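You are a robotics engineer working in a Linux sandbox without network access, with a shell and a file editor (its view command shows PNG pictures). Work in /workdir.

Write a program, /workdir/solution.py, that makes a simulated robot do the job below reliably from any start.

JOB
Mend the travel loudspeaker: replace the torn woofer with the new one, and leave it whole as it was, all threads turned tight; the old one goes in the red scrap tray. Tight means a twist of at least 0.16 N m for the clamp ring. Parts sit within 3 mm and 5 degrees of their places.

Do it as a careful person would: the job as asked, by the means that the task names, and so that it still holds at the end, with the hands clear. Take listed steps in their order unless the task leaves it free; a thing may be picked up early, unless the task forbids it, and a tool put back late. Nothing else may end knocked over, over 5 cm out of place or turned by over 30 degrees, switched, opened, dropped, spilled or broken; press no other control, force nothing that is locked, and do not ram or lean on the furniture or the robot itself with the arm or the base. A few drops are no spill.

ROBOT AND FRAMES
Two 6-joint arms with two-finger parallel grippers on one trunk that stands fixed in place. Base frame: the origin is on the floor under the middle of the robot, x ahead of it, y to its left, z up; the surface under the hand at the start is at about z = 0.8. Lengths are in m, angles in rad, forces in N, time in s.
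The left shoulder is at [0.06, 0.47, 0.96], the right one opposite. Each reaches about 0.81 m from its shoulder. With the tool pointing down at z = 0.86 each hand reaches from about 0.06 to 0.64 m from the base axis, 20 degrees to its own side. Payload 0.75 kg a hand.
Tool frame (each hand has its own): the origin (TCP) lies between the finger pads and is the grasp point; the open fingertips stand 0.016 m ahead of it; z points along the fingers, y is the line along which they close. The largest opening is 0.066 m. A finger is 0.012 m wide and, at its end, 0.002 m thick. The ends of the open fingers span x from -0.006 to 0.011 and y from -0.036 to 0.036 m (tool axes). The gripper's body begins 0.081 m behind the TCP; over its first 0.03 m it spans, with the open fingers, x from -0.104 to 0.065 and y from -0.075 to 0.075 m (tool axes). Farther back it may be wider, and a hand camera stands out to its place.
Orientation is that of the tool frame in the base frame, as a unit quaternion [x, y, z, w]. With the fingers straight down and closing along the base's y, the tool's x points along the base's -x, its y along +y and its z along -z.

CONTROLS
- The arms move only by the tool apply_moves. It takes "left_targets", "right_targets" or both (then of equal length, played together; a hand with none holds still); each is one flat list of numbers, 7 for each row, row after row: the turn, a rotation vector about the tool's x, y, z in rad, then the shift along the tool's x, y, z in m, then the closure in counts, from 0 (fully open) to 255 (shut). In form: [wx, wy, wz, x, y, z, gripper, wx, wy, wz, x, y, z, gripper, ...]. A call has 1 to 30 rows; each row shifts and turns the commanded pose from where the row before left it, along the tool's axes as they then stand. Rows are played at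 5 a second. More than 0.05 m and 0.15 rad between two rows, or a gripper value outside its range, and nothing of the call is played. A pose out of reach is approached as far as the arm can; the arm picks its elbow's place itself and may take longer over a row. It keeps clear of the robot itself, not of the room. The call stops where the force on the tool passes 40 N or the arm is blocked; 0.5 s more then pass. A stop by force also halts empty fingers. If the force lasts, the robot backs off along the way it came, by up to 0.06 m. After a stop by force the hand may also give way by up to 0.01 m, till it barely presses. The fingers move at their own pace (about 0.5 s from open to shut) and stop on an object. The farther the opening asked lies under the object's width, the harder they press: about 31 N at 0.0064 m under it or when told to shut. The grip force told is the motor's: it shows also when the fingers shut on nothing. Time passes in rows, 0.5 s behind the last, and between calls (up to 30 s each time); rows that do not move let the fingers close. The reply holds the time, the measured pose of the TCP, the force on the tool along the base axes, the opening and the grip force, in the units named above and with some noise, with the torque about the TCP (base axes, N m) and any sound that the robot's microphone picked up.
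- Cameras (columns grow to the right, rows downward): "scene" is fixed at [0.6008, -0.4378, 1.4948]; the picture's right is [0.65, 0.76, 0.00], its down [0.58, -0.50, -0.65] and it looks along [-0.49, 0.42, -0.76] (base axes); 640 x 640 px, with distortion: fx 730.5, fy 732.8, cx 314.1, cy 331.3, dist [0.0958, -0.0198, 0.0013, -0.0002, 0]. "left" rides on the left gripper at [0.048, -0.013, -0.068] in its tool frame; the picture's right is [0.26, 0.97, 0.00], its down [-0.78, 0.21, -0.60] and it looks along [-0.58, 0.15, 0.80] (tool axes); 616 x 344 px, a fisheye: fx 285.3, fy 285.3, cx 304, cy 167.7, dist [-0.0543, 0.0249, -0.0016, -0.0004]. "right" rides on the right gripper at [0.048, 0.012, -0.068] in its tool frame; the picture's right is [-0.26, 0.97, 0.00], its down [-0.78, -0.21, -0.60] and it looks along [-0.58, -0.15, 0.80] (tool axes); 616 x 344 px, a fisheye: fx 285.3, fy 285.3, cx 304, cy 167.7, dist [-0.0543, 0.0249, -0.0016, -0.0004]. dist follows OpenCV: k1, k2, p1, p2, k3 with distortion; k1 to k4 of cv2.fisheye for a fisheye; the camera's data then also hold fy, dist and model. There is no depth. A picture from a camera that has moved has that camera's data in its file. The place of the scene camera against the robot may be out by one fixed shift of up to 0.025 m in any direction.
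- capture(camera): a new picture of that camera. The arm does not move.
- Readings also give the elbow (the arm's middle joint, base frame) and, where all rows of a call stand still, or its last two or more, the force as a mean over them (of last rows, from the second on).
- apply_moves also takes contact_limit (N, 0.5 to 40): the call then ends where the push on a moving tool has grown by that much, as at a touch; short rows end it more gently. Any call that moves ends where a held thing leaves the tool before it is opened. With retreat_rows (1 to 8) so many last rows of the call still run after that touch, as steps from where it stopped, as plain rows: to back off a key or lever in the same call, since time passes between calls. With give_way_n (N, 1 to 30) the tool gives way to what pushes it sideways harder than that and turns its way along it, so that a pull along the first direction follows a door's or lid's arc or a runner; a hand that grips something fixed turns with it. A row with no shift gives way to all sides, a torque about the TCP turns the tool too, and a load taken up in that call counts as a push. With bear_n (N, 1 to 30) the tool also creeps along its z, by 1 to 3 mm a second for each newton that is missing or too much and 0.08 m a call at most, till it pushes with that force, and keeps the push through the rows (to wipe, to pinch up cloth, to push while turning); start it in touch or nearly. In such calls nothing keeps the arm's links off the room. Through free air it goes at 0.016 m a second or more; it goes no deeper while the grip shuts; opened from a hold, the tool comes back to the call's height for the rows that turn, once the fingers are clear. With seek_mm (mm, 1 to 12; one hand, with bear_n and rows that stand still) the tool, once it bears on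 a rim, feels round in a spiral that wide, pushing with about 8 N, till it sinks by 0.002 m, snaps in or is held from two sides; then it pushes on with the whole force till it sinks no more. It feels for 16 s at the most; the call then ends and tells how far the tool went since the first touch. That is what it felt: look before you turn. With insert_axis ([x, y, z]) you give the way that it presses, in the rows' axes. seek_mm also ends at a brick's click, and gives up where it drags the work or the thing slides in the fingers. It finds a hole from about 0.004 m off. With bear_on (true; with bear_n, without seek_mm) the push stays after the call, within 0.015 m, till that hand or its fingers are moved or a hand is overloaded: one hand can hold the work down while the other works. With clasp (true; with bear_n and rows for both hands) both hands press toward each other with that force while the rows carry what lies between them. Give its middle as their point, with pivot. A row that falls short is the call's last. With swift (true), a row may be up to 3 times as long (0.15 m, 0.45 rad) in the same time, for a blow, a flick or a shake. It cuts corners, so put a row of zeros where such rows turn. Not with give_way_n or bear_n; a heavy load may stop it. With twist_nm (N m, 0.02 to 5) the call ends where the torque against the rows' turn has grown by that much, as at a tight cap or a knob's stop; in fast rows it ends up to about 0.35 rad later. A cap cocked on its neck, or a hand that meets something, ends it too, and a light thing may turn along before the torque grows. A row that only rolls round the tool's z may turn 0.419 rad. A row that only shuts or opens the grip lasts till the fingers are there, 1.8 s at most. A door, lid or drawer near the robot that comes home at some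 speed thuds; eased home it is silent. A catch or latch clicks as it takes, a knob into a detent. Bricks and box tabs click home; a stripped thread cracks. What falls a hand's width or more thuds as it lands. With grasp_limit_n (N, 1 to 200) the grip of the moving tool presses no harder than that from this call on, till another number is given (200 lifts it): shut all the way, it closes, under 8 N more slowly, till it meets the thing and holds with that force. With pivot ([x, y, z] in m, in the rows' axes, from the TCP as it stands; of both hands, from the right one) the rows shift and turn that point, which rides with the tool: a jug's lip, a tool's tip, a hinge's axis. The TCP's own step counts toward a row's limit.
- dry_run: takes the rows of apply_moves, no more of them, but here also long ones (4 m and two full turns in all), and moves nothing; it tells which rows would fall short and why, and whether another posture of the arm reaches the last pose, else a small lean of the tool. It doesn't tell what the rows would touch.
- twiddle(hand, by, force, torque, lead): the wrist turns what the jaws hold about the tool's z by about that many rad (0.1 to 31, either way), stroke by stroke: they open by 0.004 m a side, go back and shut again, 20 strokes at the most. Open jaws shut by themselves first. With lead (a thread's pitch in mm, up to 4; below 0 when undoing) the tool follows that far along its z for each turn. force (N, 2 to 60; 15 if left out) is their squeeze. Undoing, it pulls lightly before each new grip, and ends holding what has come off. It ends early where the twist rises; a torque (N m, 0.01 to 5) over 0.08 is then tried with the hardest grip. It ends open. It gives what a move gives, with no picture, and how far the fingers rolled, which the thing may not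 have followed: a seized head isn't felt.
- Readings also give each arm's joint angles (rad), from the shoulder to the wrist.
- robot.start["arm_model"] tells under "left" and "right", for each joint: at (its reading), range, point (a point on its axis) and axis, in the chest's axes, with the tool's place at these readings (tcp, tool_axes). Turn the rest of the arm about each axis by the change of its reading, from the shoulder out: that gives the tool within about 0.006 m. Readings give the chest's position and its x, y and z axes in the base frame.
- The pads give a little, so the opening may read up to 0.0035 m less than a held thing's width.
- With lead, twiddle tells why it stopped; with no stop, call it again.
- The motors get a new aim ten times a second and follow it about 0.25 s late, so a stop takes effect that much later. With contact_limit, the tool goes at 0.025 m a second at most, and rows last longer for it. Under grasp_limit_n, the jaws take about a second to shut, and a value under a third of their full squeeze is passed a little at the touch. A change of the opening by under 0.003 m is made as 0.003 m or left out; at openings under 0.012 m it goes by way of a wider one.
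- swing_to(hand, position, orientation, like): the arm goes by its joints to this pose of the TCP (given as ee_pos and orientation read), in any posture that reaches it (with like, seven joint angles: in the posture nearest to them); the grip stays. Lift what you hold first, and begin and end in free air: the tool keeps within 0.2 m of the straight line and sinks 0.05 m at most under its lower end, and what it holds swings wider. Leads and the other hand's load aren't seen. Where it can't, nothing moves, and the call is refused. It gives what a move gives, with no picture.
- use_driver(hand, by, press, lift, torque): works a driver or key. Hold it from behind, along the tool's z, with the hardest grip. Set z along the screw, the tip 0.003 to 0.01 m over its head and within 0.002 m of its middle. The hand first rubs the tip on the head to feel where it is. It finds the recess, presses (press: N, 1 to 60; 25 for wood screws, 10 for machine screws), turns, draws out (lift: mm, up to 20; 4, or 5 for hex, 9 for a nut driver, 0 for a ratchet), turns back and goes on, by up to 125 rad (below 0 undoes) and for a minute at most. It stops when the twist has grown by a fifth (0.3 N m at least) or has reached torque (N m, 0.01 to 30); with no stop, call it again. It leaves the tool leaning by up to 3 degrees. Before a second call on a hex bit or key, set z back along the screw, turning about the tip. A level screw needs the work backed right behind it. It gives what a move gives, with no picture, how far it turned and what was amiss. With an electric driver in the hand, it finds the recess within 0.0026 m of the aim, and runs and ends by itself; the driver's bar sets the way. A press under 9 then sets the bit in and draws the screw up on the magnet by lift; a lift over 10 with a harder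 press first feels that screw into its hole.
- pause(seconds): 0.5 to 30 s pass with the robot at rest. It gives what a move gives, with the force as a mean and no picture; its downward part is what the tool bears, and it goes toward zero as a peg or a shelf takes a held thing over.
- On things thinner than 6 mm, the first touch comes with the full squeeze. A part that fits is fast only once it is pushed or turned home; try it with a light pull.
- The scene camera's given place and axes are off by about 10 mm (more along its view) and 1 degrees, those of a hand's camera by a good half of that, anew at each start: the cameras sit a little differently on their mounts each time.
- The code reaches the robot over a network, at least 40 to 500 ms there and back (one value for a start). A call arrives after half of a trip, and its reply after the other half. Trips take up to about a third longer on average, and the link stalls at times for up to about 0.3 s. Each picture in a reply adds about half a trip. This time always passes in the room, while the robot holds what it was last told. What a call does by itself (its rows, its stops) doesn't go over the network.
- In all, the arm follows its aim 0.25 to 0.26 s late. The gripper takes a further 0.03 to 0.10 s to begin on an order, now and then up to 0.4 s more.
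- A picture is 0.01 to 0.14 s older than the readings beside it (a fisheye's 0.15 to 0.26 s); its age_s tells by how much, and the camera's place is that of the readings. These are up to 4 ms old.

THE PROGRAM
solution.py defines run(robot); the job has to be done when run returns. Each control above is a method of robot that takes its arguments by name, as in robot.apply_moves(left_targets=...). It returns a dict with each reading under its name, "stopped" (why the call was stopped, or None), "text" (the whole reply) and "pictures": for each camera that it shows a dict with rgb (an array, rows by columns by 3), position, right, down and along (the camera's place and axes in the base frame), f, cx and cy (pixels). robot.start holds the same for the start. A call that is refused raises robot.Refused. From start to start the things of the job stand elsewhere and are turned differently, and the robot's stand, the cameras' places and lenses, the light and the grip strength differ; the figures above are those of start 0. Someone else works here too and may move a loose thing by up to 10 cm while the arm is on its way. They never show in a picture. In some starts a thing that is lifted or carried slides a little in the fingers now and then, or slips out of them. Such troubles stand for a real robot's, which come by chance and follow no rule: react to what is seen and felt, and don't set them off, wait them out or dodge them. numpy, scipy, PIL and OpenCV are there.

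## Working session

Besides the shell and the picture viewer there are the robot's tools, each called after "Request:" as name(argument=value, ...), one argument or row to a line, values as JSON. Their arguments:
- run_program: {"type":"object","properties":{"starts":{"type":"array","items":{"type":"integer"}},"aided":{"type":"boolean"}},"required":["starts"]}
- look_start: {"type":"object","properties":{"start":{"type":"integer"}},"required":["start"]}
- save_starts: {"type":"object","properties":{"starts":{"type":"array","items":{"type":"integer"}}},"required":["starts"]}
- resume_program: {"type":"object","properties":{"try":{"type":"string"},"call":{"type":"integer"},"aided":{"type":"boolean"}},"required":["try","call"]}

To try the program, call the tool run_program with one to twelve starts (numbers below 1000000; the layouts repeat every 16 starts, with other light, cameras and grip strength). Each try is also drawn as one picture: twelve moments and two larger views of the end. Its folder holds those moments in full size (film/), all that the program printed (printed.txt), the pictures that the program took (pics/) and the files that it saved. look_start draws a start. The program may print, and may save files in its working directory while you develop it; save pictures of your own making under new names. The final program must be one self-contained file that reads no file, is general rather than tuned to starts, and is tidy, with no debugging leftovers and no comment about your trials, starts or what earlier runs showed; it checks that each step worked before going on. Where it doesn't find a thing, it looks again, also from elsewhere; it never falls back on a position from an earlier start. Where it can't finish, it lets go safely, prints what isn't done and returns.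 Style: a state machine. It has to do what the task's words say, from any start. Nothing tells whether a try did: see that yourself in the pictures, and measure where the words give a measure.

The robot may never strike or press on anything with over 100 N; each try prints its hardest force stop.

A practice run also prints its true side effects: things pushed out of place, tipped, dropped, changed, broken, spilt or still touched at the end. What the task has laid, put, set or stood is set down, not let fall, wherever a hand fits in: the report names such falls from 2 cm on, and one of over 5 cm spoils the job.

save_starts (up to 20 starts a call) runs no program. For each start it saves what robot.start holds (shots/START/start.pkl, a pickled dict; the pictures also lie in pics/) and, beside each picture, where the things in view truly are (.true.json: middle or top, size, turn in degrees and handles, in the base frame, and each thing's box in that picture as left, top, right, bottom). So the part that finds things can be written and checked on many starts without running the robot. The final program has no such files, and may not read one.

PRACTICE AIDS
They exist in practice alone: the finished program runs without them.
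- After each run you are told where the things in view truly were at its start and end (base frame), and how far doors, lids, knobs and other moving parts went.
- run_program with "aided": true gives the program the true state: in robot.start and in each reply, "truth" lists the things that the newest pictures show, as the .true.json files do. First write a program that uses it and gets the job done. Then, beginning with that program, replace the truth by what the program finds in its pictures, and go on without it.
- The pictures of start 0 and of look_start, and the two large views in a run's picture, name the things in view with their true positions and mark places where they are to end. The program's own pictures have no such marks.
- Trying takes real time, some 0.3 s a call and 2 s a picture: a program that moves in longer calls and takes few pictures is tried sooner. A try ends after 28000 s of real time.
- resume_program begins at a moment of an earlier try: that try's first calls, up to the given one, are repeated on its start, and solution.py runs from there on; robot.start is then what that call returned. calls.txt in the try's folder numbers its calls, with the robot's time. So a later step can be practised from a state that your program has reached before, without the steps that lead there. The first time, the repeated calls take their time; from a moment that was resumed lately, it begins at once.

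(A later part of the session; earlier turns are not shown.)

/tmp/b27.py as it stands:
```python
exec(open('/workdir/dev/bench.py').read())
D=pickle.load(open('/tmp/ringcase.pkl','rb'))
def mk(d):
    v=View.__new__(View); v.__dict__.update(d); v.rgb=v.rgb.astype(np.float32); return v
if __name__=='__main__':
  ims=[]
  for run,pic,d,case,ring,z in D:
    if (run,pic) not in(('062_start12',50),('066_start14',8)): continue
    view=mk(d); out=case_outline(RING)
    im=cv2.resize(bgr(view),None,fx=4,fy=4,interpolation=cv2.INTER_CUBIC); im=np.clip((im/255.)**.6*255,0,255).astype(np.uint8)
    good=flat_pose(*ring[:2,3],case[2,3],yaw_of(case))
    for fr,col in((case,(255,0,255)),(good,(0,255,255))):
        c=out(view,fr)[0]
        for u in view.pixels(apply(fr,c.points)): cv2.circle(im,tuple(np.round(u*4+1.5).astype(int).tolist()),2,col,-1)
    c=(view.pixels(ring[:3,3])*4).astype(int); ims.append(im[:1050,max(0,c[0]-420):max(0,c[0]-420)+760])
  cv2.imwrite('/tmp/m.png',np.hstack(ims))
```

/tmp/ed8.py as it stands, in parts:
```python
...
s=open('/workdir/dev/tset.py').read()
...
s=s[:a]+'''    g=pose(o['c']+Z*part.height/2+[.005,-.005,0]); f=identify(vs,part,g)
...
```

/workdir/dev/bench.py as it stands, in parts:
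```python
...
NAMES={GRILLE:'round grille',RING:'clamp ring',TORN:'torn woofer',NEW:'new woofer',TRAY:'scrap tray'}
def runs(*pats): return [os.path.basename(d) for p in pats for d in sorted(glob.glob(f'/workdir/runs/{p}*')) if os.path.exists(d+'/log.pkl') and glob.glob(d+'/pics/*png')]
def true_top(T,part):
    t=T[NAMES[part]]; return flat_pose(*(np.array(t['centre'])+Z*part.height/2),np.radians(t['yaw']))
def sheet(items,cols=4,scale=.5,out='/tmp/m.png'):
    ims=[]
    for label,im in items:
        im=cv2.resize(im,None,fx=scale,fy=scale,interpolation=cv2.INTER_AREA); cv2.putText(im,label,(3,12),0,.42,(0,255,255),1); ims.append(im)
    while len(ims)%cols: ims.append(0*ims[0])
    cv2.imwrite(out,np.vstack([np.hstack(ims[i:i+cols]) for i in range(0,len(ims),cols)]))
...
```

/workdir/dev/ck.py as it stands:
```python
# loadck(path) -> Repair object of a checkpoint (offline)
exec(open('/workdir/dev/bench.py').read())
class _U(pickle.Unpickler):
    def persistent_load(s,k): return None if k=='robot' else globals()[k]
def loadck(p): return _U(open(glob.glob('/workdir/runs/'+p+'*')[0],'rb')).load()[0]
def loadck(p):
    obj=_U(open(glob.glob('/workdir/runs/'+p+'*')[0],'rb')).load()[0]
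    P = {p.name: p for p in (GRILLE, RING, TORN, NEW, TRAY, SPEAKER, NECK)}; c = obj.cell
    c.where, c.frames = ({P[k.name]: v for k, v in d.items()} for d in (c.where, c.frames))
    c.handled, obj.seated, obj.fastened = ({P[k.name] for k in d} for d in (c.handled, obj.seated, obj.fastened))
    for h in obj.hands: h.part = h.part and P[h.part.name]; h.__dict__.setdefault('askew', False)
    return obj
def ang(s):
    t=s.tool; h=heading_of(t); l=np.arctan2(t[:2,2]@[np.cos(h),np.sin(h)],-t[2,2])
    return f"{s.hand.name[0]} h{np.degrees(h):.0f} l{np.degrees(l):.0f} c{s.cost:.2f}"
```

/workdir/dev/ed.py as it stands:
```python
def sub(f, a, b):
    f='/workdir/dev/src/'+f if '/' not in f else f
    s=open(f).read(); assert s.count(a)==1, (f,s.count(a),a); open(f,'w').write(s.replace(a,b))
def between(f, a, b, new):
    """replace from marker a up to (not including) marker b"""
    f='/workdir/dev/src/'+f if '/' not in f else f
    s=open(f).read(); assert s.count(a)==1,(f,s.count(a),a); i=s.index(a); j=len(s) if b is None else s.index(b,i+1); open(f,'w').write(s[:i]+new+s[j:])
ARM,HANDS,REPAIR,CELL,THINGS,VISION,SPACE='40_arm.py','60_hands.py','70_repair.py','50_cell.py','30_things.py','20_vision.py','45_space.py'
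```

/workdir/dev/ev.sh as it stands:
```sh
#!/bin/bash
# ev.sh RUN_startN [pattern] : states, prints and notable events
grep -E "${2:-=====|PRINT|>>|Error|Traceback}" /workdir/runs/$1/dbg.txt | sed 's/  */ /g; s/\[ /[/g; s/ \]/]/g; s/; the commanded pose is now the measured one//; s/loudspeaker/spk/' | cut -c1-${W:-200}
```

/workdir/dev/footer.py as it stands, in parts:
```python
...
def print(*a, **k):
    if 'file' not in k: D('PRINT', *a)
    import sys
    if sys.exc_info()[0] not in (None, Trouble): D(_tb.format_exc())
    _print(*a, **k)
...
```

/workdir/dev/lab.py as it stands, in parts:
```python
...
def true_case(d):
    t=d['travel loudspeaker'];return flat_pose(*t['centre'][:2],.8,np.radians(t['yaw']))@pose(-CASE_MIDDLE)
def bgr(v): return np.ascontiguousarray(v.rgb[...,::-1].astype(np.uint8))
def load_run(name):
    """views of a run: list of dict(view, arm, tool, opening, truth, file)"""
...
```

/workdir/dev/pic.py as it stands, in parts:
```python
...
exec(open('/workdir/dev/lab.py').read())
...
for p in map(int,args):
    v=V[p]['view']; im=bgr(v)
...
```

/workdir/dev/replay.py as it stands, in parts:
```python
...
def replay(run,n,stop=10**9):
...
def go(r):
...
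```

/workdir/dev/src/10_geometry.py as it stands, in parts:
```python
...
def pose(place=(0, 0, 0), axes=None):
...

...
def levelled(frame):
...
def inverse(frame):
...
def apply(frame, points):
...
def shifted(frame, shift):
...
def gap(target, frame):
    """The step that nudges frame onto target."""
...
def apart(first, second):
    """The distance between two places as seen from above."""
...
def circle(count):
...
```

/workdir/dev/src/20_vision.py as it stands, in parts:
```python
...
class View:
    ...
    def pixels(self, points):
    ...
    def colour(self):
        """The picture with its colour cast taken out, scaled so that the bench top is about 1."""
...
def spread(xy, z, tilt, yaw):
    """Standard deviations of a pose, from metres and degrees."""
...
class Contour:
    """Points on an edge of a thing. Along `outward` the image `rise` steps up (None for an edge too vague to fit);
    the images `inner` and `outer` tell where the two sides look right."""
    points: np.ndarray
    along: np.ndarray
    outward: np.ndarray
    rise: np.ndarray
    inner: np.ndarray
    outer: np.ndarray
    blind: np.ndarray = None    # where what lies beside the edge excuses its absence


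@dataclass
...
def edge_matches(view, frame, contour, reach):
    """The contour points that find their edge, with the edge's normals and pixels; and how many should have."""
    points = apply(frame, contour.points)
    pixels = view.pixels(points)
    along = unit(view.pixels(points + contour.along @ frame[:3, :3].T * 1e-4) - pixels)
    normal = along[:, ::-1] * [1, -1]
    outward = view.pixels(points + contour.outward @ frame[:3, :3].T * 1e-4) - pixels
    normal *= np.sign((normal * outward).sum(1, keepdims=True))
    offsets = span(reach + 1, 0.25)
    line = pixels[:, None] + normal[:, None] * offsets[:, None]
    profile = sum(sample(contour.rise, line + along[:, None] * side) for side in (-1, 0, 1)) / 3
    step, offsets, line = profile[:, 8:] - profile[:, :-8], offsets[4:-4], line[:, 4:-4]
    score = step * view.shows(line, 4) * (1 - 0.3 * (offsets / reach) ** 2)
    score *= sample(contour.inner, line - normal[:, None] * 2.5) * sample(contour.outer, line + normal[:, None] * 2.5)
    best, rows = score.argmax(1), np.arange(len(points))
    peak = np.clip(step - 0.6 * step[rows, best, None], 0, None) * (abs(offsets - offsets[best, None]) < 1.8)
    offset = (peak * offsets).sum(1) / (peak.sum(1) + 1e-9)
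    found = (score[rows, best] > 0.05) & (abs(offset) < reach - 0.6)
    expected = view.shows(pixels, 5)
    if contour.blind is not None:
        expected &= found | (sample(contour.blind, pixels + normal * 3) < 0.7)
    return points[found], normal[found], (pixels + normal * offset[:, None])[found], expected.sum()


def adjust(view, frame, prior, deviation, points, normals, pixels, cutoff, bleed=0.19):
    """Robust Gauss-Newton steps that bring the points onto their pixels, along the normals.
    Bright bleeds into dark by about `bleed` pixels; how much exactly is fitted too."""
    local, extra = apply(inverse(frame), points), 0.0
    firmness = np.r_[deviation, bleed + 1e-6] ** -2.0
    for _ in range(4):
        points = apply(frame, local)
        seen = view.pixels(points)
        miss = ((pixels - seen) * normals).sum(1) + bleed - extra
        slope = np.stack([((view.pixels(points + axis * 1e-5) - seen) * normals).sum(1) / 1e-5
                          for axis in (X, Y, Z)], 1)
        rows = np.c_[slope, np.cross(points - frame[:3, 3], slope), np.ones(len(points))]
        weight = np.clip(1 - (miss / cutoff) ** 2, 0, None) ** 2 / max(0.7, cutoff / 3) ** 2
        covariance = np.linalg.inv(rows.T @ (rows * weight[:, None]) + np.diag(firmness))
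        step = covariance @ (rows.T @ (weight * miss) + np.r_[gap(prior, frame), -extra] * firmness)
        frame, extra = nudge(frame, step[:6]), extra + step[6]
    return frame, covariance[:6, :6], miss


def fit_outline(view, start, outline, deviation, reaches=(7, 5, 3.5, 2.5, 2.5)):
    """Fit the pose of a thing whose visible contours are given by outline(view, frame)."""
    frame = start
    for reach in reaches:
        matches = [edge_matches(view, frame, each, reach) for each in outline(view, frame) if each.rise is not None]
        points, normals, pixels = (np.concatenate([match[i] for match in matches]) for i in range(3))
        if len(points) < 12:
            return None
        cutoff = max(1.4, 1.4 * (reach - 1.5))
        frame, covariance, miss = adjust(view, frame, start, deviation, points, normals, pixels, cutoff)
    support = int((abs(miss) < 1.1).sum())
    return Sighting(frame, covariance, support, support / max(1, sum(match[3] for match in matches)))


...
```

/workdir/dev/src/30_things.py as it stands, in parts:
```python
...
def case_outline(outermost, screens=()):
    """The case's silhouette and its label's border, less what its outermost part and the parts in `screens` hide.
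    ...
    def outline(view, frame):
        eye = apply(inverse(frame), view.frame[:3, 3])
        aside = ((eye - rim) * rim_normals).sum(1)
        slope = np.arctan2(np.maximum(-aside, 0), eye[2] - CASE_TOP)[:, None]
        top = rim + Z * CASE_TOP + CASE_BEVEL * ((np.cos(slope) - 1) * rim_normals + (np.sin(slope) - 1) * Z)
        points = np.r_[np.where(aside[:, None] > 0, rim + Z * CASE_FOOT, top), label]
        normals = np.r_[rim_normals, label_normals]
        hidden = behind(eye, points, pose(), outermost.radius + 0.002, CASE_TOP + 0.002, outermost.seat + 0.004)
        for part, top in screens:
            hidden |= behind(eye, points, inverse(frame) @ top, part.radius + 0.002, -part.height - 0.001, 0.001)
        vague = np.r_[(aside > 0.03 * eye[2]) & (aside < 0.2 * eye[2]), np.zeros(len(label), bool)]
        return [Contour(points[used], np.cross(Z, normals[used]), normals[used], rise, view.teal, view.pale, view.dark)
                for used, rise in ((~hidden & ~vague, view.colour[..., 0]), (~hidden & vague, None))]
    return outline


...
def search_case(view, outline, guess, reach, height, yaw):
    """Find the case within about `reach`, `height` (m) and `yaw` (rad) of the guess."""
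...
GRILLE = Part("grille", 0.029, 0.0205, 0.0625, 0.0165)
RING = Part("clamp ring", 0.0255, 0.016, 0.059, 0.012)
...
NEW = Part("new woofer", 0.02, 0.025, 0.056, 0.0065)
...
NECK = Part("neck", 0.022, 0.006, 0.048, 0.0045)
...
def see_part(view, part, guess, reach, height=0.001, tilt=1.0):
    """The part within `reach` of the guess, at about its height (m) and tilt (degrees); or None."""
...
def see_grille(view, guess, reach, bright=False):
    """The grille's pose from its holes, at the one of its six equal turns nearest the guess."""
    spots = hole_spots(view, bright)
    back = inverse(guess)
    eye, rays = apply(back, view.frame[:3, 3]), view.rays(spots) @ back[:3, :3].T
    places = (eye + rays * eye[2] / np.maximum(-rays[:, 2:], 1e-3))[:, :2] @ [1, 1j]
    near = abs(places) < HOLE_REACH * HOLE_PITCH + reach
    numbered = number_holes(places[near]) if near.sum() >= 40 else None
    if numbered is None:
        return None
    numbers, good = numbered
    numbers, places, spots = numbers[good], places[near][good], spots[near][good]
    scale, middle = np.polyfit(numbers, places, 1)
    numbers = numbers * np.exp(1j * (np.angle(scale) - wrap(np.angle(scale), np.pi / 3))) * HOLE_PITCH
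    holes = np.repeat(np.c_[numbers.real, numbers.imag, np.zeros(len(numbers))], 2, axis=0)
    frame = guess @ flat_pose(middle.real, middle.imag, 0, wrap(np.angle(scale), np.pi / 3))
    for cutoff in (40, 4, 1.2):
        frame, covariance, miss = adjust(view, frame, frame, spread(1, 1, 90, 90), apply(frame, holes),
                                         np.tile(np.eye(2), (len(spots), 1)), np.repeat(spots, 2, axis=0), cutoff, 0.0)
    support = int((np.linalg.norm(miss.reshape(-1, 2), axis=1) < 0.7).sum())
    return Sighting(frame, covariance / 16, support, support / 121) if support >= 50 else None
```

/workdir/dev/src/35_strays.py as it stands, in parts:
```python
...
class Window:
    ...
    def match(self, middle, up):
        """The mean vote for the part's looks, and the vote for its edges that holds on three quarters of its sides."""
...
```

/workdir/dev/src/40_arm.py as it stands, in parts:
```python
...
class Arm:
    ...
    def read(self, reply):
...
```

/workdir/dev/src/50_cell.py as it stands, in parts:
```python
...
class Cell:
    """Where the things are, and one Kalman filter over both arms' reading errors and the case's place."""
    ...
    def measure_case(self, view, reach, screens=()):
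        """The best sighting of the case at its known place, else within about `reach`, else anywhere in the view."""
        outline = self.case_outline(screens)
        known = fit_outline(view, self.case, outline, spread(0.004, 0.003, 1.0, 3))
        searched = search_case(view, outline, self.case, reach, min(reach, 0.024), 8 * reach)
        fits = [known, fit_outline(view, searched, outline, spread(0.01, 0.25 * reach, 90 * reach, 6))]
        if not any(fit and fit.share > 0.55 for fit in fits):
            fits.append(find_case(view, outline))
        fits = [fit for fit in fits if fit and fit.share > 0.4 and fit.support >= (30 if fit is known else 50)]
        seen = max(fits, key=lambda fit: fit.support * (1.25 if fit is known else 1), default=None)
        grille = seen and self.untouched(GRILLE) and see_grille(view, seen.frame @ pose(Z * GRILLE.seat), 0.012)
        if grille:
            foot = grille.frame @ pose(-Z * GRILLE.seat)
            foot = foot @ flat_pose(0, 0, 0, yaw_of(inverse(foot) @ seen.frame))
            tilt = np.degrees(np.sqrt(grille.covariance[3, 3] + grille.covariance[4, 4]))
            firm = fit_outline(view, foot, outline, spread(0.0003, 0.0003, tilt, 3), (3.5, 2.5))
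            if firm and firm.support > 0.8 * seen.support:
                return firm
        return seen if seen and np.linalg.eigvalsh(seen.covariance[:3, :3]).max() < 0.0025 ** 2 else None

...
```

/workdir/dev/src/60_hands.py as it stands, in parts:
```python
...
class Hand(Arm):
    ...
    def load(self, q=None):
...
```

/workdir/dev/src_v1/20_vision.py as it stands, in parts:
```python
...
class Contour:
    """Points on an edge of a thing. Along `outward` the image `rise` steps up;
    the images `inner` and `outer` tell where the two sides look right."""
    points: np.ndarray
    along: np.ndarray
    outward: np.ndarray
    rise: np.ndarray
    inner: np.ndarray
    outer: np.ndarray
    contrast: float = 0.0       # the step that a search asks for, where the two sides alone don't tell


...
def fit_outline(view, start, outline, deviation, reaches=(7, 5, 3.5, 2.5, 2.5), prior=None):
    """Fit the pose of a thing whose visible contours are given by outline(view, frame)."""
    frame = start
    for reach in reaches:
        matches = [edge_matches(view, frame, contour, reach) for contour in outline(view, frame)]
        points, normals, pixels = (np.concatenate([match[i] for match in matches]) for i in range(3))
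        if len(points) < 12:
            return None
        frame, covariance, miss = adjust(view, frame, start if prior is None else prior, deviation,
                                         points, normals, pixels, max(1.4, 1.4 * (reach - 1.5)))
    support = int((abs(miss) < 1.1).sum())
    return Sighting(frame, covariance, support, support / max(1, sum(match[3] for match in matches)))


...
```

Request:
run_program(
  starts=[0,13,14,15,17,19],
  aided=true,
)

```text
start 0: the program ran to its end; ended at 696 s after 405 calls; force stops 0; side effects: none; picture: runs/067_start0/film.png
truly, at the start (base frame, m): travel loudspeaker middle [0.365, -0.234, 0.824], turned -85.0 degrees; new woofer middle [0.265, -0.139, 0.812], turned -158.0 degrees; clamp ring middle [0.362, -0.203, 0.851], turned -85.0 degrees; round grille middle [0.362, -0.203, 0.852], turned -85.0 degrees; torn woofer middle [0.362, -0.203, 0.843], turned -85.0 degrees; red scrap tray top [0.319, 0.005, 0.804], turned -20.0 degrees; scrap tray middle [0.319, 0.005, 0.812], turned -20.0 degrees; index card middle [0.54, 0.115, 0.801], turned 0.0 degrees; screw tray middle [0.55, -0.455, 0.804], turned -90.0 degrees; fault note middle [0.61, -0.03, 0.802], turned -82.0 degrees; rubber stamp middle [0.645, 0.085, 0.833], turned -90.0 degrees; bottom cover middle [0.601, -0.15, 0.802], turned -88.0 degrees
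truly, at the end (base frame, m): travel loudspeaker middle [0.365, -0.236, 0.824], turned -88.0 degrees; new woofer middle [0.364, -0.205, 0.843], turned 152.0 degrees; clamp ring middle [0.364, -0.205, 0.851], turned -51.0 degrees; round grille middle [0.364, -0.205, 0.852], turned -85.0 degrees; torn woofer middle [0.319, 0.006, 0.816], turned -60.0 degrees; red scrap tray top [0.319, 0.005, 0.804], turned -20.0 degrees; screw tray middle [0.55, -0.455, 0.804], turned -90.0 degrees; battery link middle [0.574, -0.489, 0.804], turned -82.0 degrees; right-channel speaker middle [0.652, -0.442, 0.805], turned -90.0 degrees; port board middle [0.682, -0.592, 0.817], turned -90.0 degrees; laptop middle [0.613, -0.75, 0.813], turned -90.0 degrees
truly, parts that move: glue drying box power key slides from 0 (shut) to 2 (open) mm: -0 at the start, -0 to -0 on the way, -0 at the end
The loudspeaker is mended.

start 13: the program ran to its end; ended at 988 s after 560 calls; force stops 0; side effects: none; picture: runs/067_start13/film.png
truly, at the start (base frame, m): travel loudspeaker middle [0.495, -0.091, 0.824], turned -46.0 degrees; new woofer middle [0.378, -0.041, 0.812], turned 29.0 degrees; clamp ring middle [0.474, -0.068, 0.851], turned -46.0 degrees; round grille middle [0.474, -0.068, 0.852], turned -46.0 degrees; torn woofer middle [0.474, -0.068, 0.843], turned -46.0 degrees; red scrap tray top [0.475, 0.15, 0.804], turned 71.0 degrees; scrap tray middle [0.475, 0.15, 0.812], turned 71.0 degrees
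truly, at the end (base frame, m): travel loudspeaker middle [0.495, -0.095, 0.824], turned -46.0 degrees; new woofer middle [0.473, -0.073, 0.843], turned 120.0 degrees; clamp ring middle [0.474, -0.072, 0.851], turned 28.0 degrees; round grille middle [0.474, -0.072, 0.852], turned -39.0 degrees; torn woofer middle [0.476, 0.148, 0.816], turned 30.0 degrees; red scrap tray top [0.475, 0.15, 0.804], turned 71.0 degrees; scrap tray middle [0.475, 0.15, 0.812], turned 71.0 degrees; screw tray middle [0.7, -0.355, 0.804], turned -90.0 degrees
truly, parts that move: glue drying box power key slides from 0 (shut) to 2 (open) mm: -0 at the start, -0 to -0 on the way, -0 at the end; glue drying box lid turns from 0 (shut) to 100 (open) degrees: -0 at the start, -0 to -0 on the way, -0 at the end
put the new woofer in: the new woofer is not where it was
put the new woofer in: the loudspeaker is not where it was
set the grille on: the loudspeaker is not where it was
The loudspeaker is mended.

start 14: the program ran to its end; ended at 811 s after 429 calls; force stops 0; side effects: none; picture: runs/067_start14/film.png
truly, at the start (base frame, m): travel loudspeaker middle [0.432, 0.021, 0.824], turned -139.0 degrees; new woofer middle [0.494, -0.107, 0.812], turned -63.0 degrees; clamp ring middle [0.456, 0.042, 0.851], turned -139.0 degrees; round grille middle [0.456, 0.042, 0.852], turned -139.0 degrees; torn woofer middle [0.456, 0.042, 0.843], turned -139.0 degrees; red scrap tray top [0.39, 0.24, 0.804], turned -87.0 degrees; scrap tray middle [0.39, 0.24, 0.812], turned -87.0 degrees; index card middle [0.64, 0.265, 0.801], turned 0.0 degrees; fault note middle [0.71, 0.12, 0.802], turned -82.0 degrees; rubber stamp middle [0.745, 0.235, 0.833], turned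 -90.0 degrees; bottom cover middle [0.701, 0.0, 0.802], turned -88.0 degrees
truly, at the end (base frame, m): travel loudspeaker middle [0.422, 0.035, 0.824], turned -141.0 degrees; new woofer middle [0.446, 0.055, 0.843], turned -104.0 degrees; clamp ring middle [0.446, 0.055, 0.851], turned -25.0 degrees; round grille middle [0.446, 0.055, 0.852], turned -138.0 degrees; torn woofer middle [0.391, 0.239, 0.816], turned -31.0 degrees; red scrap tray top [0.391, 0.239, 0.804], turned -87.0 degrees; scrap tray middle [0.391, 0.239, 0.812], turned -87.0 degrees; screw tray middle [0.65, -0.305, 0.804], turned -90.0 degrees; battery link middle [0.674, -0.339, 0.804], turned -82.0 degrees; laptop middle [0.713, -0.6, 0.813], turned -90.0 degrees; index card middle [0.64, 0.265, 0.801], turned 0.0 degrees; board screw middle [0.664, -0.278, 0.805], turned -50.0 degrees
truly, parts that move: glue drying box power key slides from 0 (shut) to 2 (open) mm: -0 at the start, -0 to -0 on the way, -0 at the end
set the grille on: the loudspeaker is not where it was
The loudspeaker is mended.

start 15: the program ran to its end; ended at 655 s after 418 calls; force stops 0; side effects: none; picture: runs/067_start15/film.png
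truly, at the start (base frame, m): travel loudspeaker middle [0.357, -0.253, 0.824], turned -103.0 degrees; new woofer middle [0.253, -0.205, 0.812], turned 77.0 degrees; clamp ring middle [0.364, -0.223, 0.851], turned -103.0 degrees; round grille middle [0.364, -0.223, 0.852], turned -103.0 degrees; torn woofer middle [0.364, -0.223, 0.843], turned -103.0 degrees; red scrap tray top [0.335, 0.01, 0.804], turned -33.0 degrees; screw tray middle [0.55, -0.455, 0.804], turned -90.0 degrees; battery link middle [0.574, -0.489, 0.804], turned -82.0 degrees
truly, at the end (base frame, m): travel loudspeaker middle [0.352, -0.25, 0.824], turned -110.0 degrees; new woofer middle [0.363, -0.221, 0.843], turned 57.0 degrees; clamp ring middle [0.363, -0.221, 0.851], turned -29.0 degrees; round grille middle [0.363, -0.221, 0.852], turned -109.0 degrees; torn woofer middle [0.329, 0.013, 0.816], turned -90.0 degrees; red scrap tray top [0.328, 0.011, 0.804], turned -34.0 degrees; screw tray middle [0.55, -0.455, 0.804], turned -90.0 degrees; right-channel speaker middle [0.652, -0.442, 0.805], turned -90.0 degrees; port board middle [0.682, -0.592, 0.817], turned -90.0 degrees; laptop middle [0.613, -0.75, 0.813], turned -90.0 degrees
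truly, parts that move: glue drying box power key slides from 0 (shut) to 2 (open) mm: -0 at the start, -0 to -0 on the way, -0 at the end
The loudspeaker is mended.

start 17: the program ran to its end; ended at 797 s after 420 calls; force stops 0; side effects: none; picture: runs/067_start17/film.png
truly, at the start (base frame, m): travel loudspeaker middle [0.316, -0.037, 0.824], turned -57.0 degrees; new woofer middle [0.266, -0.24, 0.812], turned 141.0 degrees; clamp ring middle [0.299, -0.011, 0.851], turned -57.0 degrees; round grille middle [0.299, -0.011, 0.852], turned -57.0 degrees; torn woofer middle [0.299, -0.011, 0.843], turned -57.0 degrees; red scrap tray top [0.29, 0.14, 0.804], turned -87.0 degrees; scrap tray middle [0.29, 0.14, 0.812], turned -87.0 degrees; index card middle [0.54, 0.165, 0.801], turned 0.0 degrees; bottom cover middle [0.601, -0.1, 0.802], turned -88.0 degrees; screw tray middle [0.55, -0.405, 0.804], turned -90.0 degrees; fault note middle [0.61, 0.02, 0.802], turned -82.0 degrees
truly, at the end (base frame, m): travel loudspeaker middle [0.316, -0.037, 0.824], turned -55.0 degrees; new woofer middle [0.299, -0.011, 0.843], turned 141.0 degrees; clamp ring middle [0.299, -0.012, 0.851], turned 4.0 degrees; round grille middle [0.299, -0.012, 0.852], turned -55.0 degrees; torn woofer middle [0.293, 0.136, 0.816], turned -60.0 degrees; red scrap tray top [0.291, 0.138, 0.804], turned -87.0 degrees; screw tray middle [0.55, -0.405, 0.804], turned -90.0 degrees; battery link middle [0.574, -0.439, 0.804], turned -82.0 degrees; right-channel speaker middle [0.652, -0.392, 0.805], turned -90.0 degrees; laptop middle [0.613, -0.7, 0.813], turned -90.0 degrees; port board middle [0.682, -0.542, 0.817], turned -90.0 degrees; scrap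 tray middle [0.291, 0.138, 0.812], turned -87.0 degrees; laptop lid middle [0.611, -0.7, 0.802], turned to -0.0 degrees (shut 0.0, open 125.0); index card middle [0.54, 0.165, 0.801], turned 0.0 degrees
truly, parts that move: laptop lid turns from 0 (shut) to 125 (open) degrees: -0 at the start, -0 to -0 on the way, -0 at the end
set the grille on: the loudspeaker is not where it was
The loudspeaker is mended.

start 19: the program ran to its end; ended at 642 s after 376 calls; force stops 0; side effects: none; picture: runs/067_start19/film.png
truly, at the start (base frame, m): travel loudspeaker middle [0.392, 0.09, 0.824], turned -43.0 degrees; new woofer middle [0.422, -0.028, 0.812], turned -83.0 degrees; clamp ring middle [0.369, 0.111, 0.851], turned -43.0 degrees; round grille middle [0.369, 0.111, 0.852], turned -43.0 degrees; torn woofer middle [0.369, 0.111, 0.843], turned -43.0 degrees; red scrap tray top [0.34, 0.24, 0.804], turned -87.0 degrees; scrap tray middle [0.34, 0.24, 0.812], turned -87.0 degrees; index card middle [0.59, 0.265, 0.801], turned 0.0 degrees
truly, at the end (base frame, m): travel loudspeaker middle [0.391, 0.097, 0.824], turned -40.0 degrees; new woofer middle [0.368, 0.117, 0.843], turned -25.0 degrees; clamp ring middle [0.367, 0.117, 0.851], turned 54.0 degrees; round grille middle [0.367, 0.117, 0.852], turned -40.0 degrees; torn woofer middle [0.341, 0.238, 0.816], turned -31.0 degrees; red scrap tray top [0.34, 0.24, 0.804], turned -87.0 degrees; scrap tray middle [0.34, 0.24, 0.812], turned -87.0 degrees; screw tray middle [0.6, -0.305, 0.804], turned -90.0 degrees; battery link middle [0.624, -0.339, 0.804], turned -82.0 degrees; laptop middle [0.663, -0.6, 0.813], turned -90.0 degrees; index card middle [0.59, 0.265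, 0.801], turned 0.0 degrees; board screw middle [0.614, -0.278, 0.805], turned -50.0 degrees; board screw middle [0.63, -0.282, 0.805], turned 30.0 degrees; board screw middle [0.614, -0.259, 0.805], turned -90.0 degrees; laptop lid middle [0.661, -0.6, 0.802], turned to -0.0 degrees (shut 0.0, open 125.0); board screw middle [0.63, -0.263, 0.805], turned -10.0 degrees
truly, parts that move: laptop lid turns from 0 (shut) to 125 (open) degrees: -0 at the start, -0 to -0 on the way, -0 at the end; glue drying box power key slides from 0 (shut) to 2 (open) mm: -0 at the start, -0 to -0 on the way, -0 at the end
The loudspeaker is mended.
```

```bash
cd /workdir; for s in 13 14 17; do W=150 dev/ev.sh 067_start$s "=====|PRINT|judge|>>" | sed -E 's/ spk \[.*//' | tr '\n' ';' | cut -c1-1500; echo; done; cat > /tmp/b38.py <<'EOF'
exec(open('/workdir/dev/replay.py').read())
import re
items=[]
_m=Cell.measure_case
def m2(s,view,reach,screens=()):
    r=_m(s,view,reach,screens)
    if r is None:
        out=s.case_outline(screens); k=fit_outline(view,s.case,out,spread(0.004,0.003,1.0,3))
        print('  FAIL known',k and (k.support,round(k.share,2),np.sqrt(np.linalg.eigvalsh(k.covariance[:3,:3]).max())*1e3,gap(k.frame,s.case)*U))
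        im=bgr(view)
        for c in out(view,k.frame if k else s.case):
            for u in view.pixels(apply(k.frame if k else s.case,c.points)): cv2.circle(im,tuple(np.round(u).astype(int).tolist()),1,(255,0,255) if c.rise is not None else (0,255,255),-1)
            if k and c.rise is not None:
                for u in edge_matches(view,k.frame,c,2.5)[2]: cv2.circle(im,tuple(np.round(u).astype(int).tolist()),1,(0,255,0),-1)
        items.append((run,im))
    return r
Cell.measure_case=m2
for run in sys.argv[1:]:
    txt=open(f'/workdir/runs/{run}/dbg.txt').read()
    cks=[int(x) for x in re.findall(r'\[(\d+) .*===== ',txt)]
    for n in re.findall(r'\[(\d+) .*loudspeaker is not where',txt):
        ck=max(c for c in cks if c<int(n)); print(run,ck,n); r,t=replay(run,ck,int(n)); go(r)
sheet(items,2,1)
EOF
python3 /tmp/b38.py 067_start13 067_start14 067_start17
```

```text
[2 p0 t2] ===== SEARCH;[3 p1 t2] ===== CALIBRATE;[18 p7 t50] ===== SLIDE;[34 p10 t73] ===== PULL_GRILLE;[56 p13 t115] >> apply_moves ['heard: pop'];[71 p15 t143] ===== UNSCREW;[160 p27 t304] ===== SCRAP;[190 p32 t363] ===== INSERT;[224 p39 t421] PRINT put the new woofer in: the new woofer is not where it was;[228 p39 t426] ===== SEARCH;[236 p43 t468] judge new woofer [115.3 110.8 -35.1] 75.7;[236 p43 t468] ===== STAND_UP;[264 p47 t526] ===== SEARCH;[270 p50 t538] judge new woofer [91.1 -84.7 -31.8] 0.5;[270 p50 t538] ===== INSERT;[284 p54 t569] PRINT put the new woofer in: the spk is not where it was;[287 p54 t572] ===== PUT_DOWN;[297 p55 t589] ===== SEARCH;[299 p56 t592] ===== INSERT;[332 p62 t634] ===== SEAT_RING;[361 p68 t671] ===== TIGHTEN;[435 p76 t802] >> apply_moves ['stopped in row 16 (right hand): the torque grew by the amount asked'];[462 p79 t834] ===== FIT_GRILLE;[479 p83 t858] PRINT set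 the grille on: the spk is not where it was;[483 p83 t863] ===== PUT_DOWN;[493 p84 t880] ===== SEARCH;[495 p85 t884] ===== FIT_GRILLE;[525 p91 t925] ===== PRESS_GRILLE;[536 p92 t944] >> apply_moves ['heard: snap'];[539 p93 t948] ===== SLIDE_BACK;[556 p96 t972] ===== CHECK;[560 p97 t988] PRINT The spk is mended.;[560 p97 t988] ===== END;

[2 p0 t2] ===== SEARCH;[3 p1 t2] ===== CALIBRATE;[17 p7 t46] ===== SEARCH;[18 p8 t46] ===== SLIDE;[37 p11 t93] ===== PULL_GRILLE;[58 p14 t145] >> apply_moves ['heard: pop'];[73 p16 t175] ===== UNSCREW;[157 p28 t339] ===== SCRAP;[184 p33 t388] ===== INSERT;[225 p39 t454] ===== SEAT_RING;[254 p45 t501] ===== TIGHTEN;[326 p53 t645] >> apply_moves ['stopped in row 16 (left hand): the torque grew by the amount asked'];[356 p56 t685] ===== FIT_GRILLE;[369 p60 t706] PRINT set the grille on: the spk is not where it was;[372 p60 t710] ===== PUT_DOWN;[382 p61 t730] ===== SEARCH;[384 p62 t735] ===== FIT_GRILLE;[414 p68 t784] ===== PRESS_GRILLE;[423 p69 t798] >> apply_moves ['heard: snap'];[426 p70 t802] ===== CHECK;[429 p71 t811] PRINT The spk is mended.;[429 p71 t811] ===== END;

[2 p0 t2] ===== SEARCH;[3 p1 t2] ===== CALIBRATE;[17 p7 t44] ===== PULL_GRILLE;[38 p10 t93] >> apply_moves ['heard: pop'];[53 p12 t123] ===== UNSCREW;[137 p24 t292] ===== SCRAP;[161 p29 t337] ===== INSERT;[196 p35 t394] ===== SEAT_RING;[229 p41 t441] ===== TIGHTEN;[299 p49 t585] >> apply_moves ['stopped in row 18 (right hand): the torque grew by the amount asked'];[325 p52 t618] ===== FIT_GRILLE;[343 p56 t653] PRINT set the grille on: the spk is not where it was;[346 p56 t657] ===== PUT_DOWN;[356 p57 t676] ===== SEARCH;[359 p58 t687] ===== FIT_GRILLE;[404 p64 t759] ===== PRESS_GRILLE;[413 p65 t776] >> apply_moves ['heard: snap'];[416 p66 t780] ===== CHECK;[420 p67 t797] PRINT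 The spk is mended.;[420 p67 t797] ===== END;

067_start13 270 284
  FAIL known None
put the new woofer in: the loudspeaker is not where it was
067_start13 462 479
  FAIL known (29, np.float64(1.0), np.float64(1.5811435777490095), array([ 0.05, -0.23, -0.29, -0.06, -0.02, -0.05]))
set the grille on: the loudspeaker is not where it was
067_start14 356 369
  FAIL known (25, np.float64(0.96), np.float64(1.0348248749816513), array([ 0.05,  0.09,  0.14,  0.05,  0.07, -0.  ]))
set the grille on: the loudspeaker is not where it was
067_start17 325 343
  FAIL known (21, np.float64(0.57), np.float64(0.5494051372271489), array([ 0.23, -0.1 , -0.03, -0.27, -0.03,  0.14]))
set the grille on: the loudspeaker is not where it was
```

View /tmp/m.png

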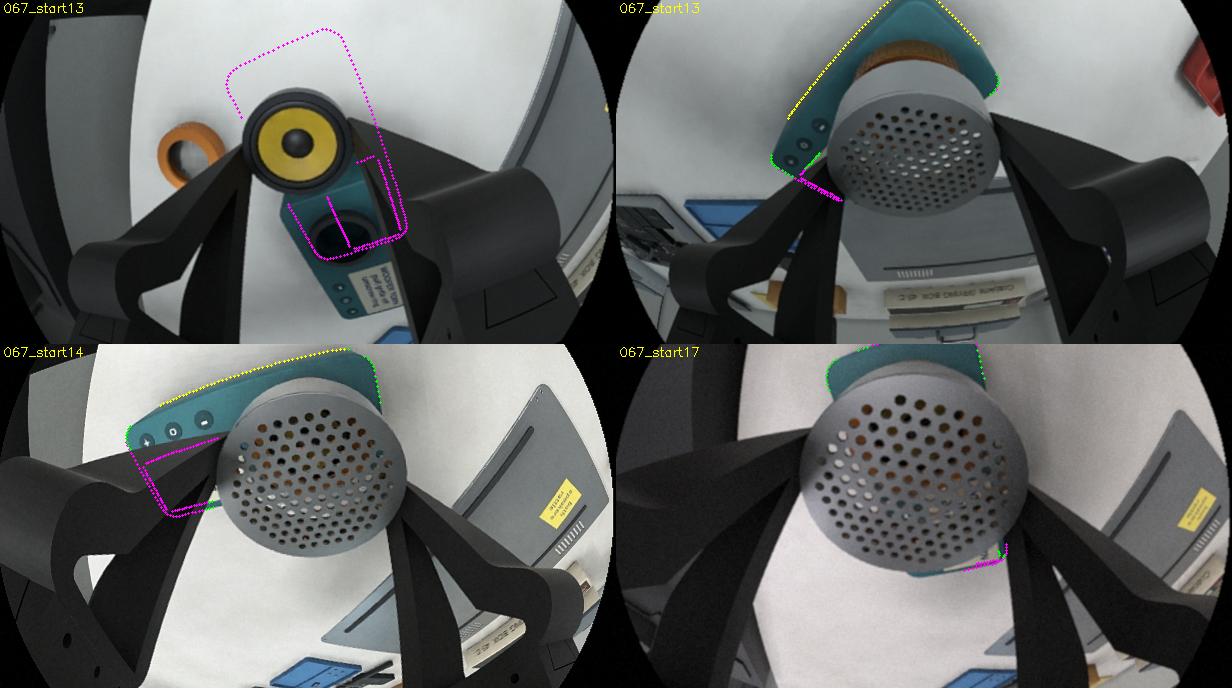

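```bash
cd /workdir; cat > /tmp/p7.py <<'EOF'
exec(open('/workdir/dev/ed.py').read())
sub(THINGS,'''        vague = np.r_[(aside > 0.03 * eye[2]) & (aside < 0.2 * eye[2]), np.zeros(len(label), bool)]
        return [Contour(points[used], np.cross(Z, normals[used]), normals[used], rise, view.teal, view.pale, view.dark)
                for used, rise in ((~hidden & ~vague, view.colour[..., 0]), (~hidden & vague, None))]
''','''        vague = np.r_[(aside > 0.03 * eye[2]) & (aside < 0.2 * eye[2]), np.zeros(len(label), bool)]
        images = view.colour[..., 0], view.teal, view.pale, view.dark
        return [Contour(points[used], np.cross(Z, normals[used]), normals[used], *images, weight)
                for used, weight in ((~hidden & ~vague, 1.0), (~hidden & vague, 0.1))]
''')
sub(VISION," steps up (None for an edge too vague to fit);"," steps up;")
sub(VISION,'''excuses its absence
''','''excuses its absence
    weight: float = 1.0
''')
sub(VISION,'''    """The contour points that find their edge, with the edge's normals and pixels; and how many should have."""''',
'''    """The contour points that find their edge, with the edge's normals, pixels and weights; and how many should have."""''')
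sub(VISION,'''    return points[found], normal[found], (pixels + normal * offset[:, None])[found], expected.sum()''',
'''    edge = pixels + normal * offset[:, None]
    return points[found], normal[found], edge[found], np.full(found.sum(), contour.weight), expected.sum()''')
sub(VISION,'''def adjust(view, frame, prior, deviation, points, normals, pixels, cutoff, bleed=0.19):''','''def adjust(view, frame, prior, deviation, points, normals, pixels, weights, cutoff, bleed=0.19):''')
sub(VISION,'''        weight = np.clip(1 - (miss''','''        weight = weights * np.clip(1 - (miss''')
sub(VISION,'''[edge_matches(view, frame, each, reach) for each in outline(view, frame) if each.rise is not None]
        points, normals, pixels = (np.concatenate([match[i] for match in matches]) for i in range(3))''','''[edge_matches(view, frame, contour, reach) for contour in outline(view, frame)]
        points, normals, pixels, weights = (np.concatenate([match[i] for match in matches]) for i in range(4))''')
sub(VISION,"points, normals, pixels, cutoff)\n    support","points, normals, pixels, weights, cutoff)\n    support")
sub(VISION,"sum(match[3] for match in matches)","sum(match[4] for match in matches)")
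sub(THINGS,'''    for cutoff in (40, 4, 1.2):
        frame, covariance, miss = adjust(view, frame, frame, spread(1, 1, 90, 90), apply(frame, holes),
                                         np.tile(np.eye(2), (len(spots), 1)), np.repeat(spots, 2, axis=0), cutoff, 0.0)
''','''    edges = np.tile(np.eye(2), (len(spots), 1)), np.repeat(spots, 2, axis=0), 1.0
    for cutoff in (40, 4, 1.2):
        frame, covariance, miss = adjust(view, frame, frame, spread(1, 1, 90, 90), apply(frame, holes), *edges, cutoff, 0.0)
''')
EOF
python3 /tmp/p7.py
cat > /tmp/b39.py <<'EOF'
src=open('/tmp/b27.py').read().split("if __name__")[0]; exec(src)
res=[]
for run,pic,d,case,ring,z in D:
    view=mk(d); eye=view.frame[:3,3]
    axis=see_part(view,RING,ring,0.003,0.002,3).frame[:3,3]; out=case_outline(RING)
    s=fit_outline(view,search_case(view,out,case,0.006,0.005,0.05),out,spread(0.004,0.003,1.0,3))
    seat=levelled(s.frame@pose(Z*.048)); m=apply(inverse(seat),axis); res.append(np.hypot(*m[:2])*1e3)
    if res[-1]>.6: print(run,pic,res[-1])
print(np.percentile(res,[50,90,97,100]))
EOF
python3 /tmp/b39.py
cat > /tmp/b40.py <<'EOF'
exec(open('/workdir/dev/bench.py').read())
rows=[]
for run in runs('057','061','062','067'):
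    for v in load_run(run):
        T=v['truth']; view=v['view']
        if 'travel loudspeaker' not in T or v['opening']>.06: continue
        C=true_case(T)
        for part,outer in((GRILLE,RING),(RING,NEW),(NEW,NECK)):
            if NAMES[part] not in T or abs(v['opening']+.0015-2*part.radius)>.003: continue
            top=true_top(T,part)
            if apart(top[:3,3],C[:3,3])>.01 or top[2,3]-.8-part.seat<.015: continue
            if part is GRILLE and ('new woofer' not in T or T['new woofer']['centre'][2]<.84): continue
            if part is RING and ('new woofer' not in T or T['new woofer']['centre'][2]<.84): continue
            p=see_part(view,part,top,0.012,0.003,3)
            if not p: continue
            C2=shifted(C,p.frame[:3,3]-top[:3,3]); out=case_outline(outer,[(part,p.frame)])
            s=fit_outline(view,C2,out,spread(0.004,0.003,1.0,3))
            h=np.degrees(np.arctan2(*(v['tool'][:3,0]@C[:3,:3])[1::-1])); lean=np.degrees(np.arcsin(v['tool'][2,0]))
            rows.append((part.name,round(h),round(lean),s.support if s else 0,round(np.sqrt(np.linalg.eigvalsh(s.covariance[:3,:3]).max())*1e3,1) if s else 9))
for n in('grille','clamp ring','new woofer'): print(n,' '.join(f'{h}/{l}:{s}({c})' for m,h,l,s,c in sorted(r for r in rows if r[0]==n)))
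EOF
python3 /tmp/b40.py
```

```text
066_start14 78 1.0571127378536045
[0.13 0.26 0.37 1.06]
grille -167/10:121(0.3) -165/10:105(0.4) -165/10:115(0.3) -165/10:131(0.3) -120/-11:74(0.8) -119/0:72(1.0) -90/0:120(0.8) -90/0:120(0.9) -90/10:101(1.1) -81/10:116(1.0) -77/20:106(0.9) -77/20:107(0.9) -76/-10:118(0.6) -75/-9:121(0.8) -61/11:165(0.6) -61/11:170(0.5) 75/0:133(0.3) 75/1:133(0.3) 76/11:87(0.7) 76/11:89(0.8) 122/10:71(1.0) 134/1:51(0.4) 134/1:66(0.4) 150/0:21(0.5) 165/1:55(0.4) 165/1:65(0.3)
clamp ring -178/11:157(0.3) -178/11:167(0.3) -150/10:112(0.5) -150/10:117(0.5) -121/0:91(0.7) -121/0:119(0.6) -91/0:136(0.8) -90/0:126(0.6) -80/11:138(0.8) -80/11:139(0.8) -75/0:176(0.3) -75/0:178(0.4) -75/1:160(0.8) -75/11:157(0.7) -75/11:160(0.6) -74/0:159(0.8) -73/11:168(0.7) -72/11:169(0.7) 71/9:79(0.7) 71/9:84(0.6) 89/10:162(0.3) 90/10:167(0.3) 95/10:112(0.4) 96/10:116(0.5) 165/10:151(0.3) 165/11:156(0.3) 165/11:170(0.3) 166/10:159(0.3)
new woofer -161/19:171(0.3) -161/19:181(0.2) -146/20:157(0.3) -146/21:166(0.3) -109/10:131(0.7) -109/10:132(0.6) -94/1:145(0.4) -91/1:156(0.4) -88/1:149(0.3) -84/0:173(0.3) -81/10:163(0.3) -80/11:163(0.2) -79/10:172(0.3) -79/11:168(0.3) -76/11:175(0.3) -76/11:180(0.2) -74/0:176(0.3) -74/1:178(0.3) -73/11:180(0.3) -73/11:184(0.2) 98/0:129(0.3) 98/0:143(0.2) 100/8:151(0.3) 100/8:157(0.3) 108/10:103(0.3) 108/10:108(0.3) 157/11:113(0.6) 157/11:118(0.5) 164/10:120(0.3) 164/10:133(0.3)
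```

```bash
cd /workdir; sed -i 's/fit.support >= (30 if fit is known else 50)/fit.support >= (20 if fit is known else 50)/' dev/src/50_cell.py; python3 - <<'EOF'
import pickle,numpy as np,glob,re
for run in sorted(glob.glob('/workdir/runs/067*')):
    LOG=pickle.load(open(run+'/log.pkl','rb'))[0]; last=None; out=[]
    for i,(m,k,r) in enumerate(LOG,1):
        for t in r.get('truth') or []:
            if t['name']=='scrap tray' and 'centre' in t:
                c=np.array(t['centre'][:2])*1e3
                if last is not None and np.linalg.norm(c-last)>1.5: out.append((i,c-last))
                last=c
    print(run[-12:],out,re.findall(r'\[(\d+) .*===== (SCRAP|INSERT)',open(run+'/dbg.txt').read()))
EOF
python3 dev/calls.py 067_start15 172 186 | cut -c1-140;  grep -E "^\[1[78][0-9] .*settle" runs/067_start15/dbg.txt | cut -c1-100
```

```text
s/067_start0 [] [('163', 'SCRAP'), ('186', 'INSERT')]
/067_start13 [] [('160', 'SCRAP'), ('190', 'INSERT'), ('270', 'INSERT'), ('299', 'INSERT')]
/067_start14 [] [('157', 'SCRAP'), ('184', 'INSERT')]
/067_start15 [(74, array([-4.,  0.])), (75, array([-2.,  0.]))] [('160', 'SCRAP'), ('183', 'INSERT')]
/067_start17 [(156, array([ 1., -2.]))] [('137', 'SCRAP'), ('161', 'INSERT')]
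/067_start19 [] [('136', 'SCRAP'), ('159', 'INSERT')]
172 look r louds [ 344 -212 824] y-103 t0 | grill [415 -76 810] y-119 t0 | ring [ 275 -118 808] y9 t0 | torn [ 351 -183 871] y-103 t0 | new 
173 apply r n13 t317 p[332. 16.1 875.1] q5 0.85 F[-2 -6 0] Tz0.05 w38.4
174 look r torn [329 14 851] y-90 t0
175 swing r n0 t318 p[332. 16.2 875.1] q5 0.85 F[-1 -2 0] Tz-0.02 w38.4
176 apply r n10 t320 p[330.5 13.9 845.9] q5 0.85 F[0 1 1] Tz0.02 w38.4
177 apply r n2 t321 p[330.8 14.6 845.4] q5 0.85 F[2 3 0] Tz-0.01 w38.4
178 apply r n7 t323 p[330.9 14.6 840.6] q5 0.85 F[-1 0 11] Tz-0.01 w38.4
179 apply r n2 t324 p[330.9 14.6 840.7] q5 0.85 F[-1 -2 -1] Tz-0.02 w38.4
180 apply r n1 t326 p[330.3 14.9 840.6] q5 0.85 F[-1 -1 0] Tz-0.01 w42.6 {'grasp_limit_n': 200}
181 apply r n1 t327 p[330.6 14.6 840.5] q5 0.85 F[-2 -2 1] Tz0.00 w65.4 {'grasp_limit_n': 200}
182 apply r n9 t329 p[329.9 13.3 867.4] q5 0.85 F[ 0 0 -1] Tz-0.03 w65.4
183 look r torn [329 13 816] y-90 t0
184 apply r n16 t335 p[ 256.8 -202.5 864.7] q5 0.58 F[-1 -1 0] Tz0.01 w65.4
185 look r 
186 apply r n2 t336 p[ 257.6 -202.1 847.9] q5 0.57 F[0 0 2] Tz0.02 w65.4
[177 p31 t321] settle right 3 [ 0.   1.9  0.   0.3 -0.1 -0.2]
```

```bash
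cd /workdir; python3 dev/calls.py 067_start15 60 76 left | cut -c1-140; python3 dev/pic.py 067_start15 15 16 17 18;  grep -E "^\[[67][0-9] .*settle" runs/067_start15/dbg.txt | cut -c1-100; ls runs/067_start15/film
```

```text
60 apply l n19 t123 p[ 357.3 -167.7 858.9] q5 2.64 F[-2 3 -3] Tz0.05 w56.7 pop
61 apply l n8 t125 p[ 356.1 -164.7 885.5] q5 2.69 F[ 0 0 -2] Tz0.01 w56.7
62 apply l n0 t128 p[ 356.3 -165.8 890.4] q5 2.69 F[ 0 0 -2] Tz0.04 w56.7
63 apply l n0 t131 p[ 356.6 -166.3 892.7] q5 2.69 F[-1 0 -1] Tz0.03 w56.7
64 apply l n0 t133 p[ 356.9 -166.5 893.6] q5 2.69 F[ 2 -4 -1] Tz-0.03 w56.7 {'grasp_limit_n': 200}
65 look l louds [ 344 -212 824] y-103 t0 | grill [ 352 -182 892] y-103 t0 | ring [ 352 -181 851] y-103 t0 | torn [ 352 -182 843] y-103 t0 | 
66 apply l n14 t136 p[417.2 -62.3 850. ] q5 1.73 F[ 4 -5 -2] Tz0.05 w56.7
67 look l grill [411 -75 843] y-119 t0
68 swing l n0 t138 p[416.1 -61.7 851.8] q5 1.73 F[ 4 -5 -2] Tz0.03 w56.7
69 apply l n10 t140 p[418.7 -63.6 826.9] q5 1.58 F[ 0 -1 1] Tz-0.04 w56.7
70 apply l n2 t141 p[418.3 -62.5 823.7] q5 1.56 F[ 4 -3 1] Tz-0.09 w56.7
71 apply l n2 t142 p[418.3 -62.1 823.3] q5 1.57 F[ 0 -1 1] Tz0.10 w56.7
72 apply l n7 t144 p[420. -64.9 823.2] q5 1.55 F[-3 5 8] Tz-0.01 w56.7
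73 apply l n2 t145 p[420.9 -65. 822.9] q5 1.55 F[ 2 -1 3] Tz-0.05 w56.7
74 apply l n1 t146 p[421.1 -64.3 822. ] q5 1.55 F[ 1 -2 0] Tz-0.09 w60.6 {'grasp_limit_n': 200}
75 apply l n1 t147 p[421.1 -64.3 822.1] q5 1.55 F[0 0 2] Tz0.04 w66.0 {'grasp_limit_n': 200}
76 apply l n9 t150 p[418.8 -63.6 848.8] q5 1.63 F[ 0 0 -3] Tz0.09 w66.0
[71 p15 t142] settle left 4 [ 1.   0.   0.7 -0.1  0.4  1. ]
00_0s.png
01_30s.png
02_70s.png
03_104s.png
04_133s.png
05_169s.png
06_218s.png
07_275s.png
08_341s.png
09_445s.png
10_557s.png
11_655s.png
```

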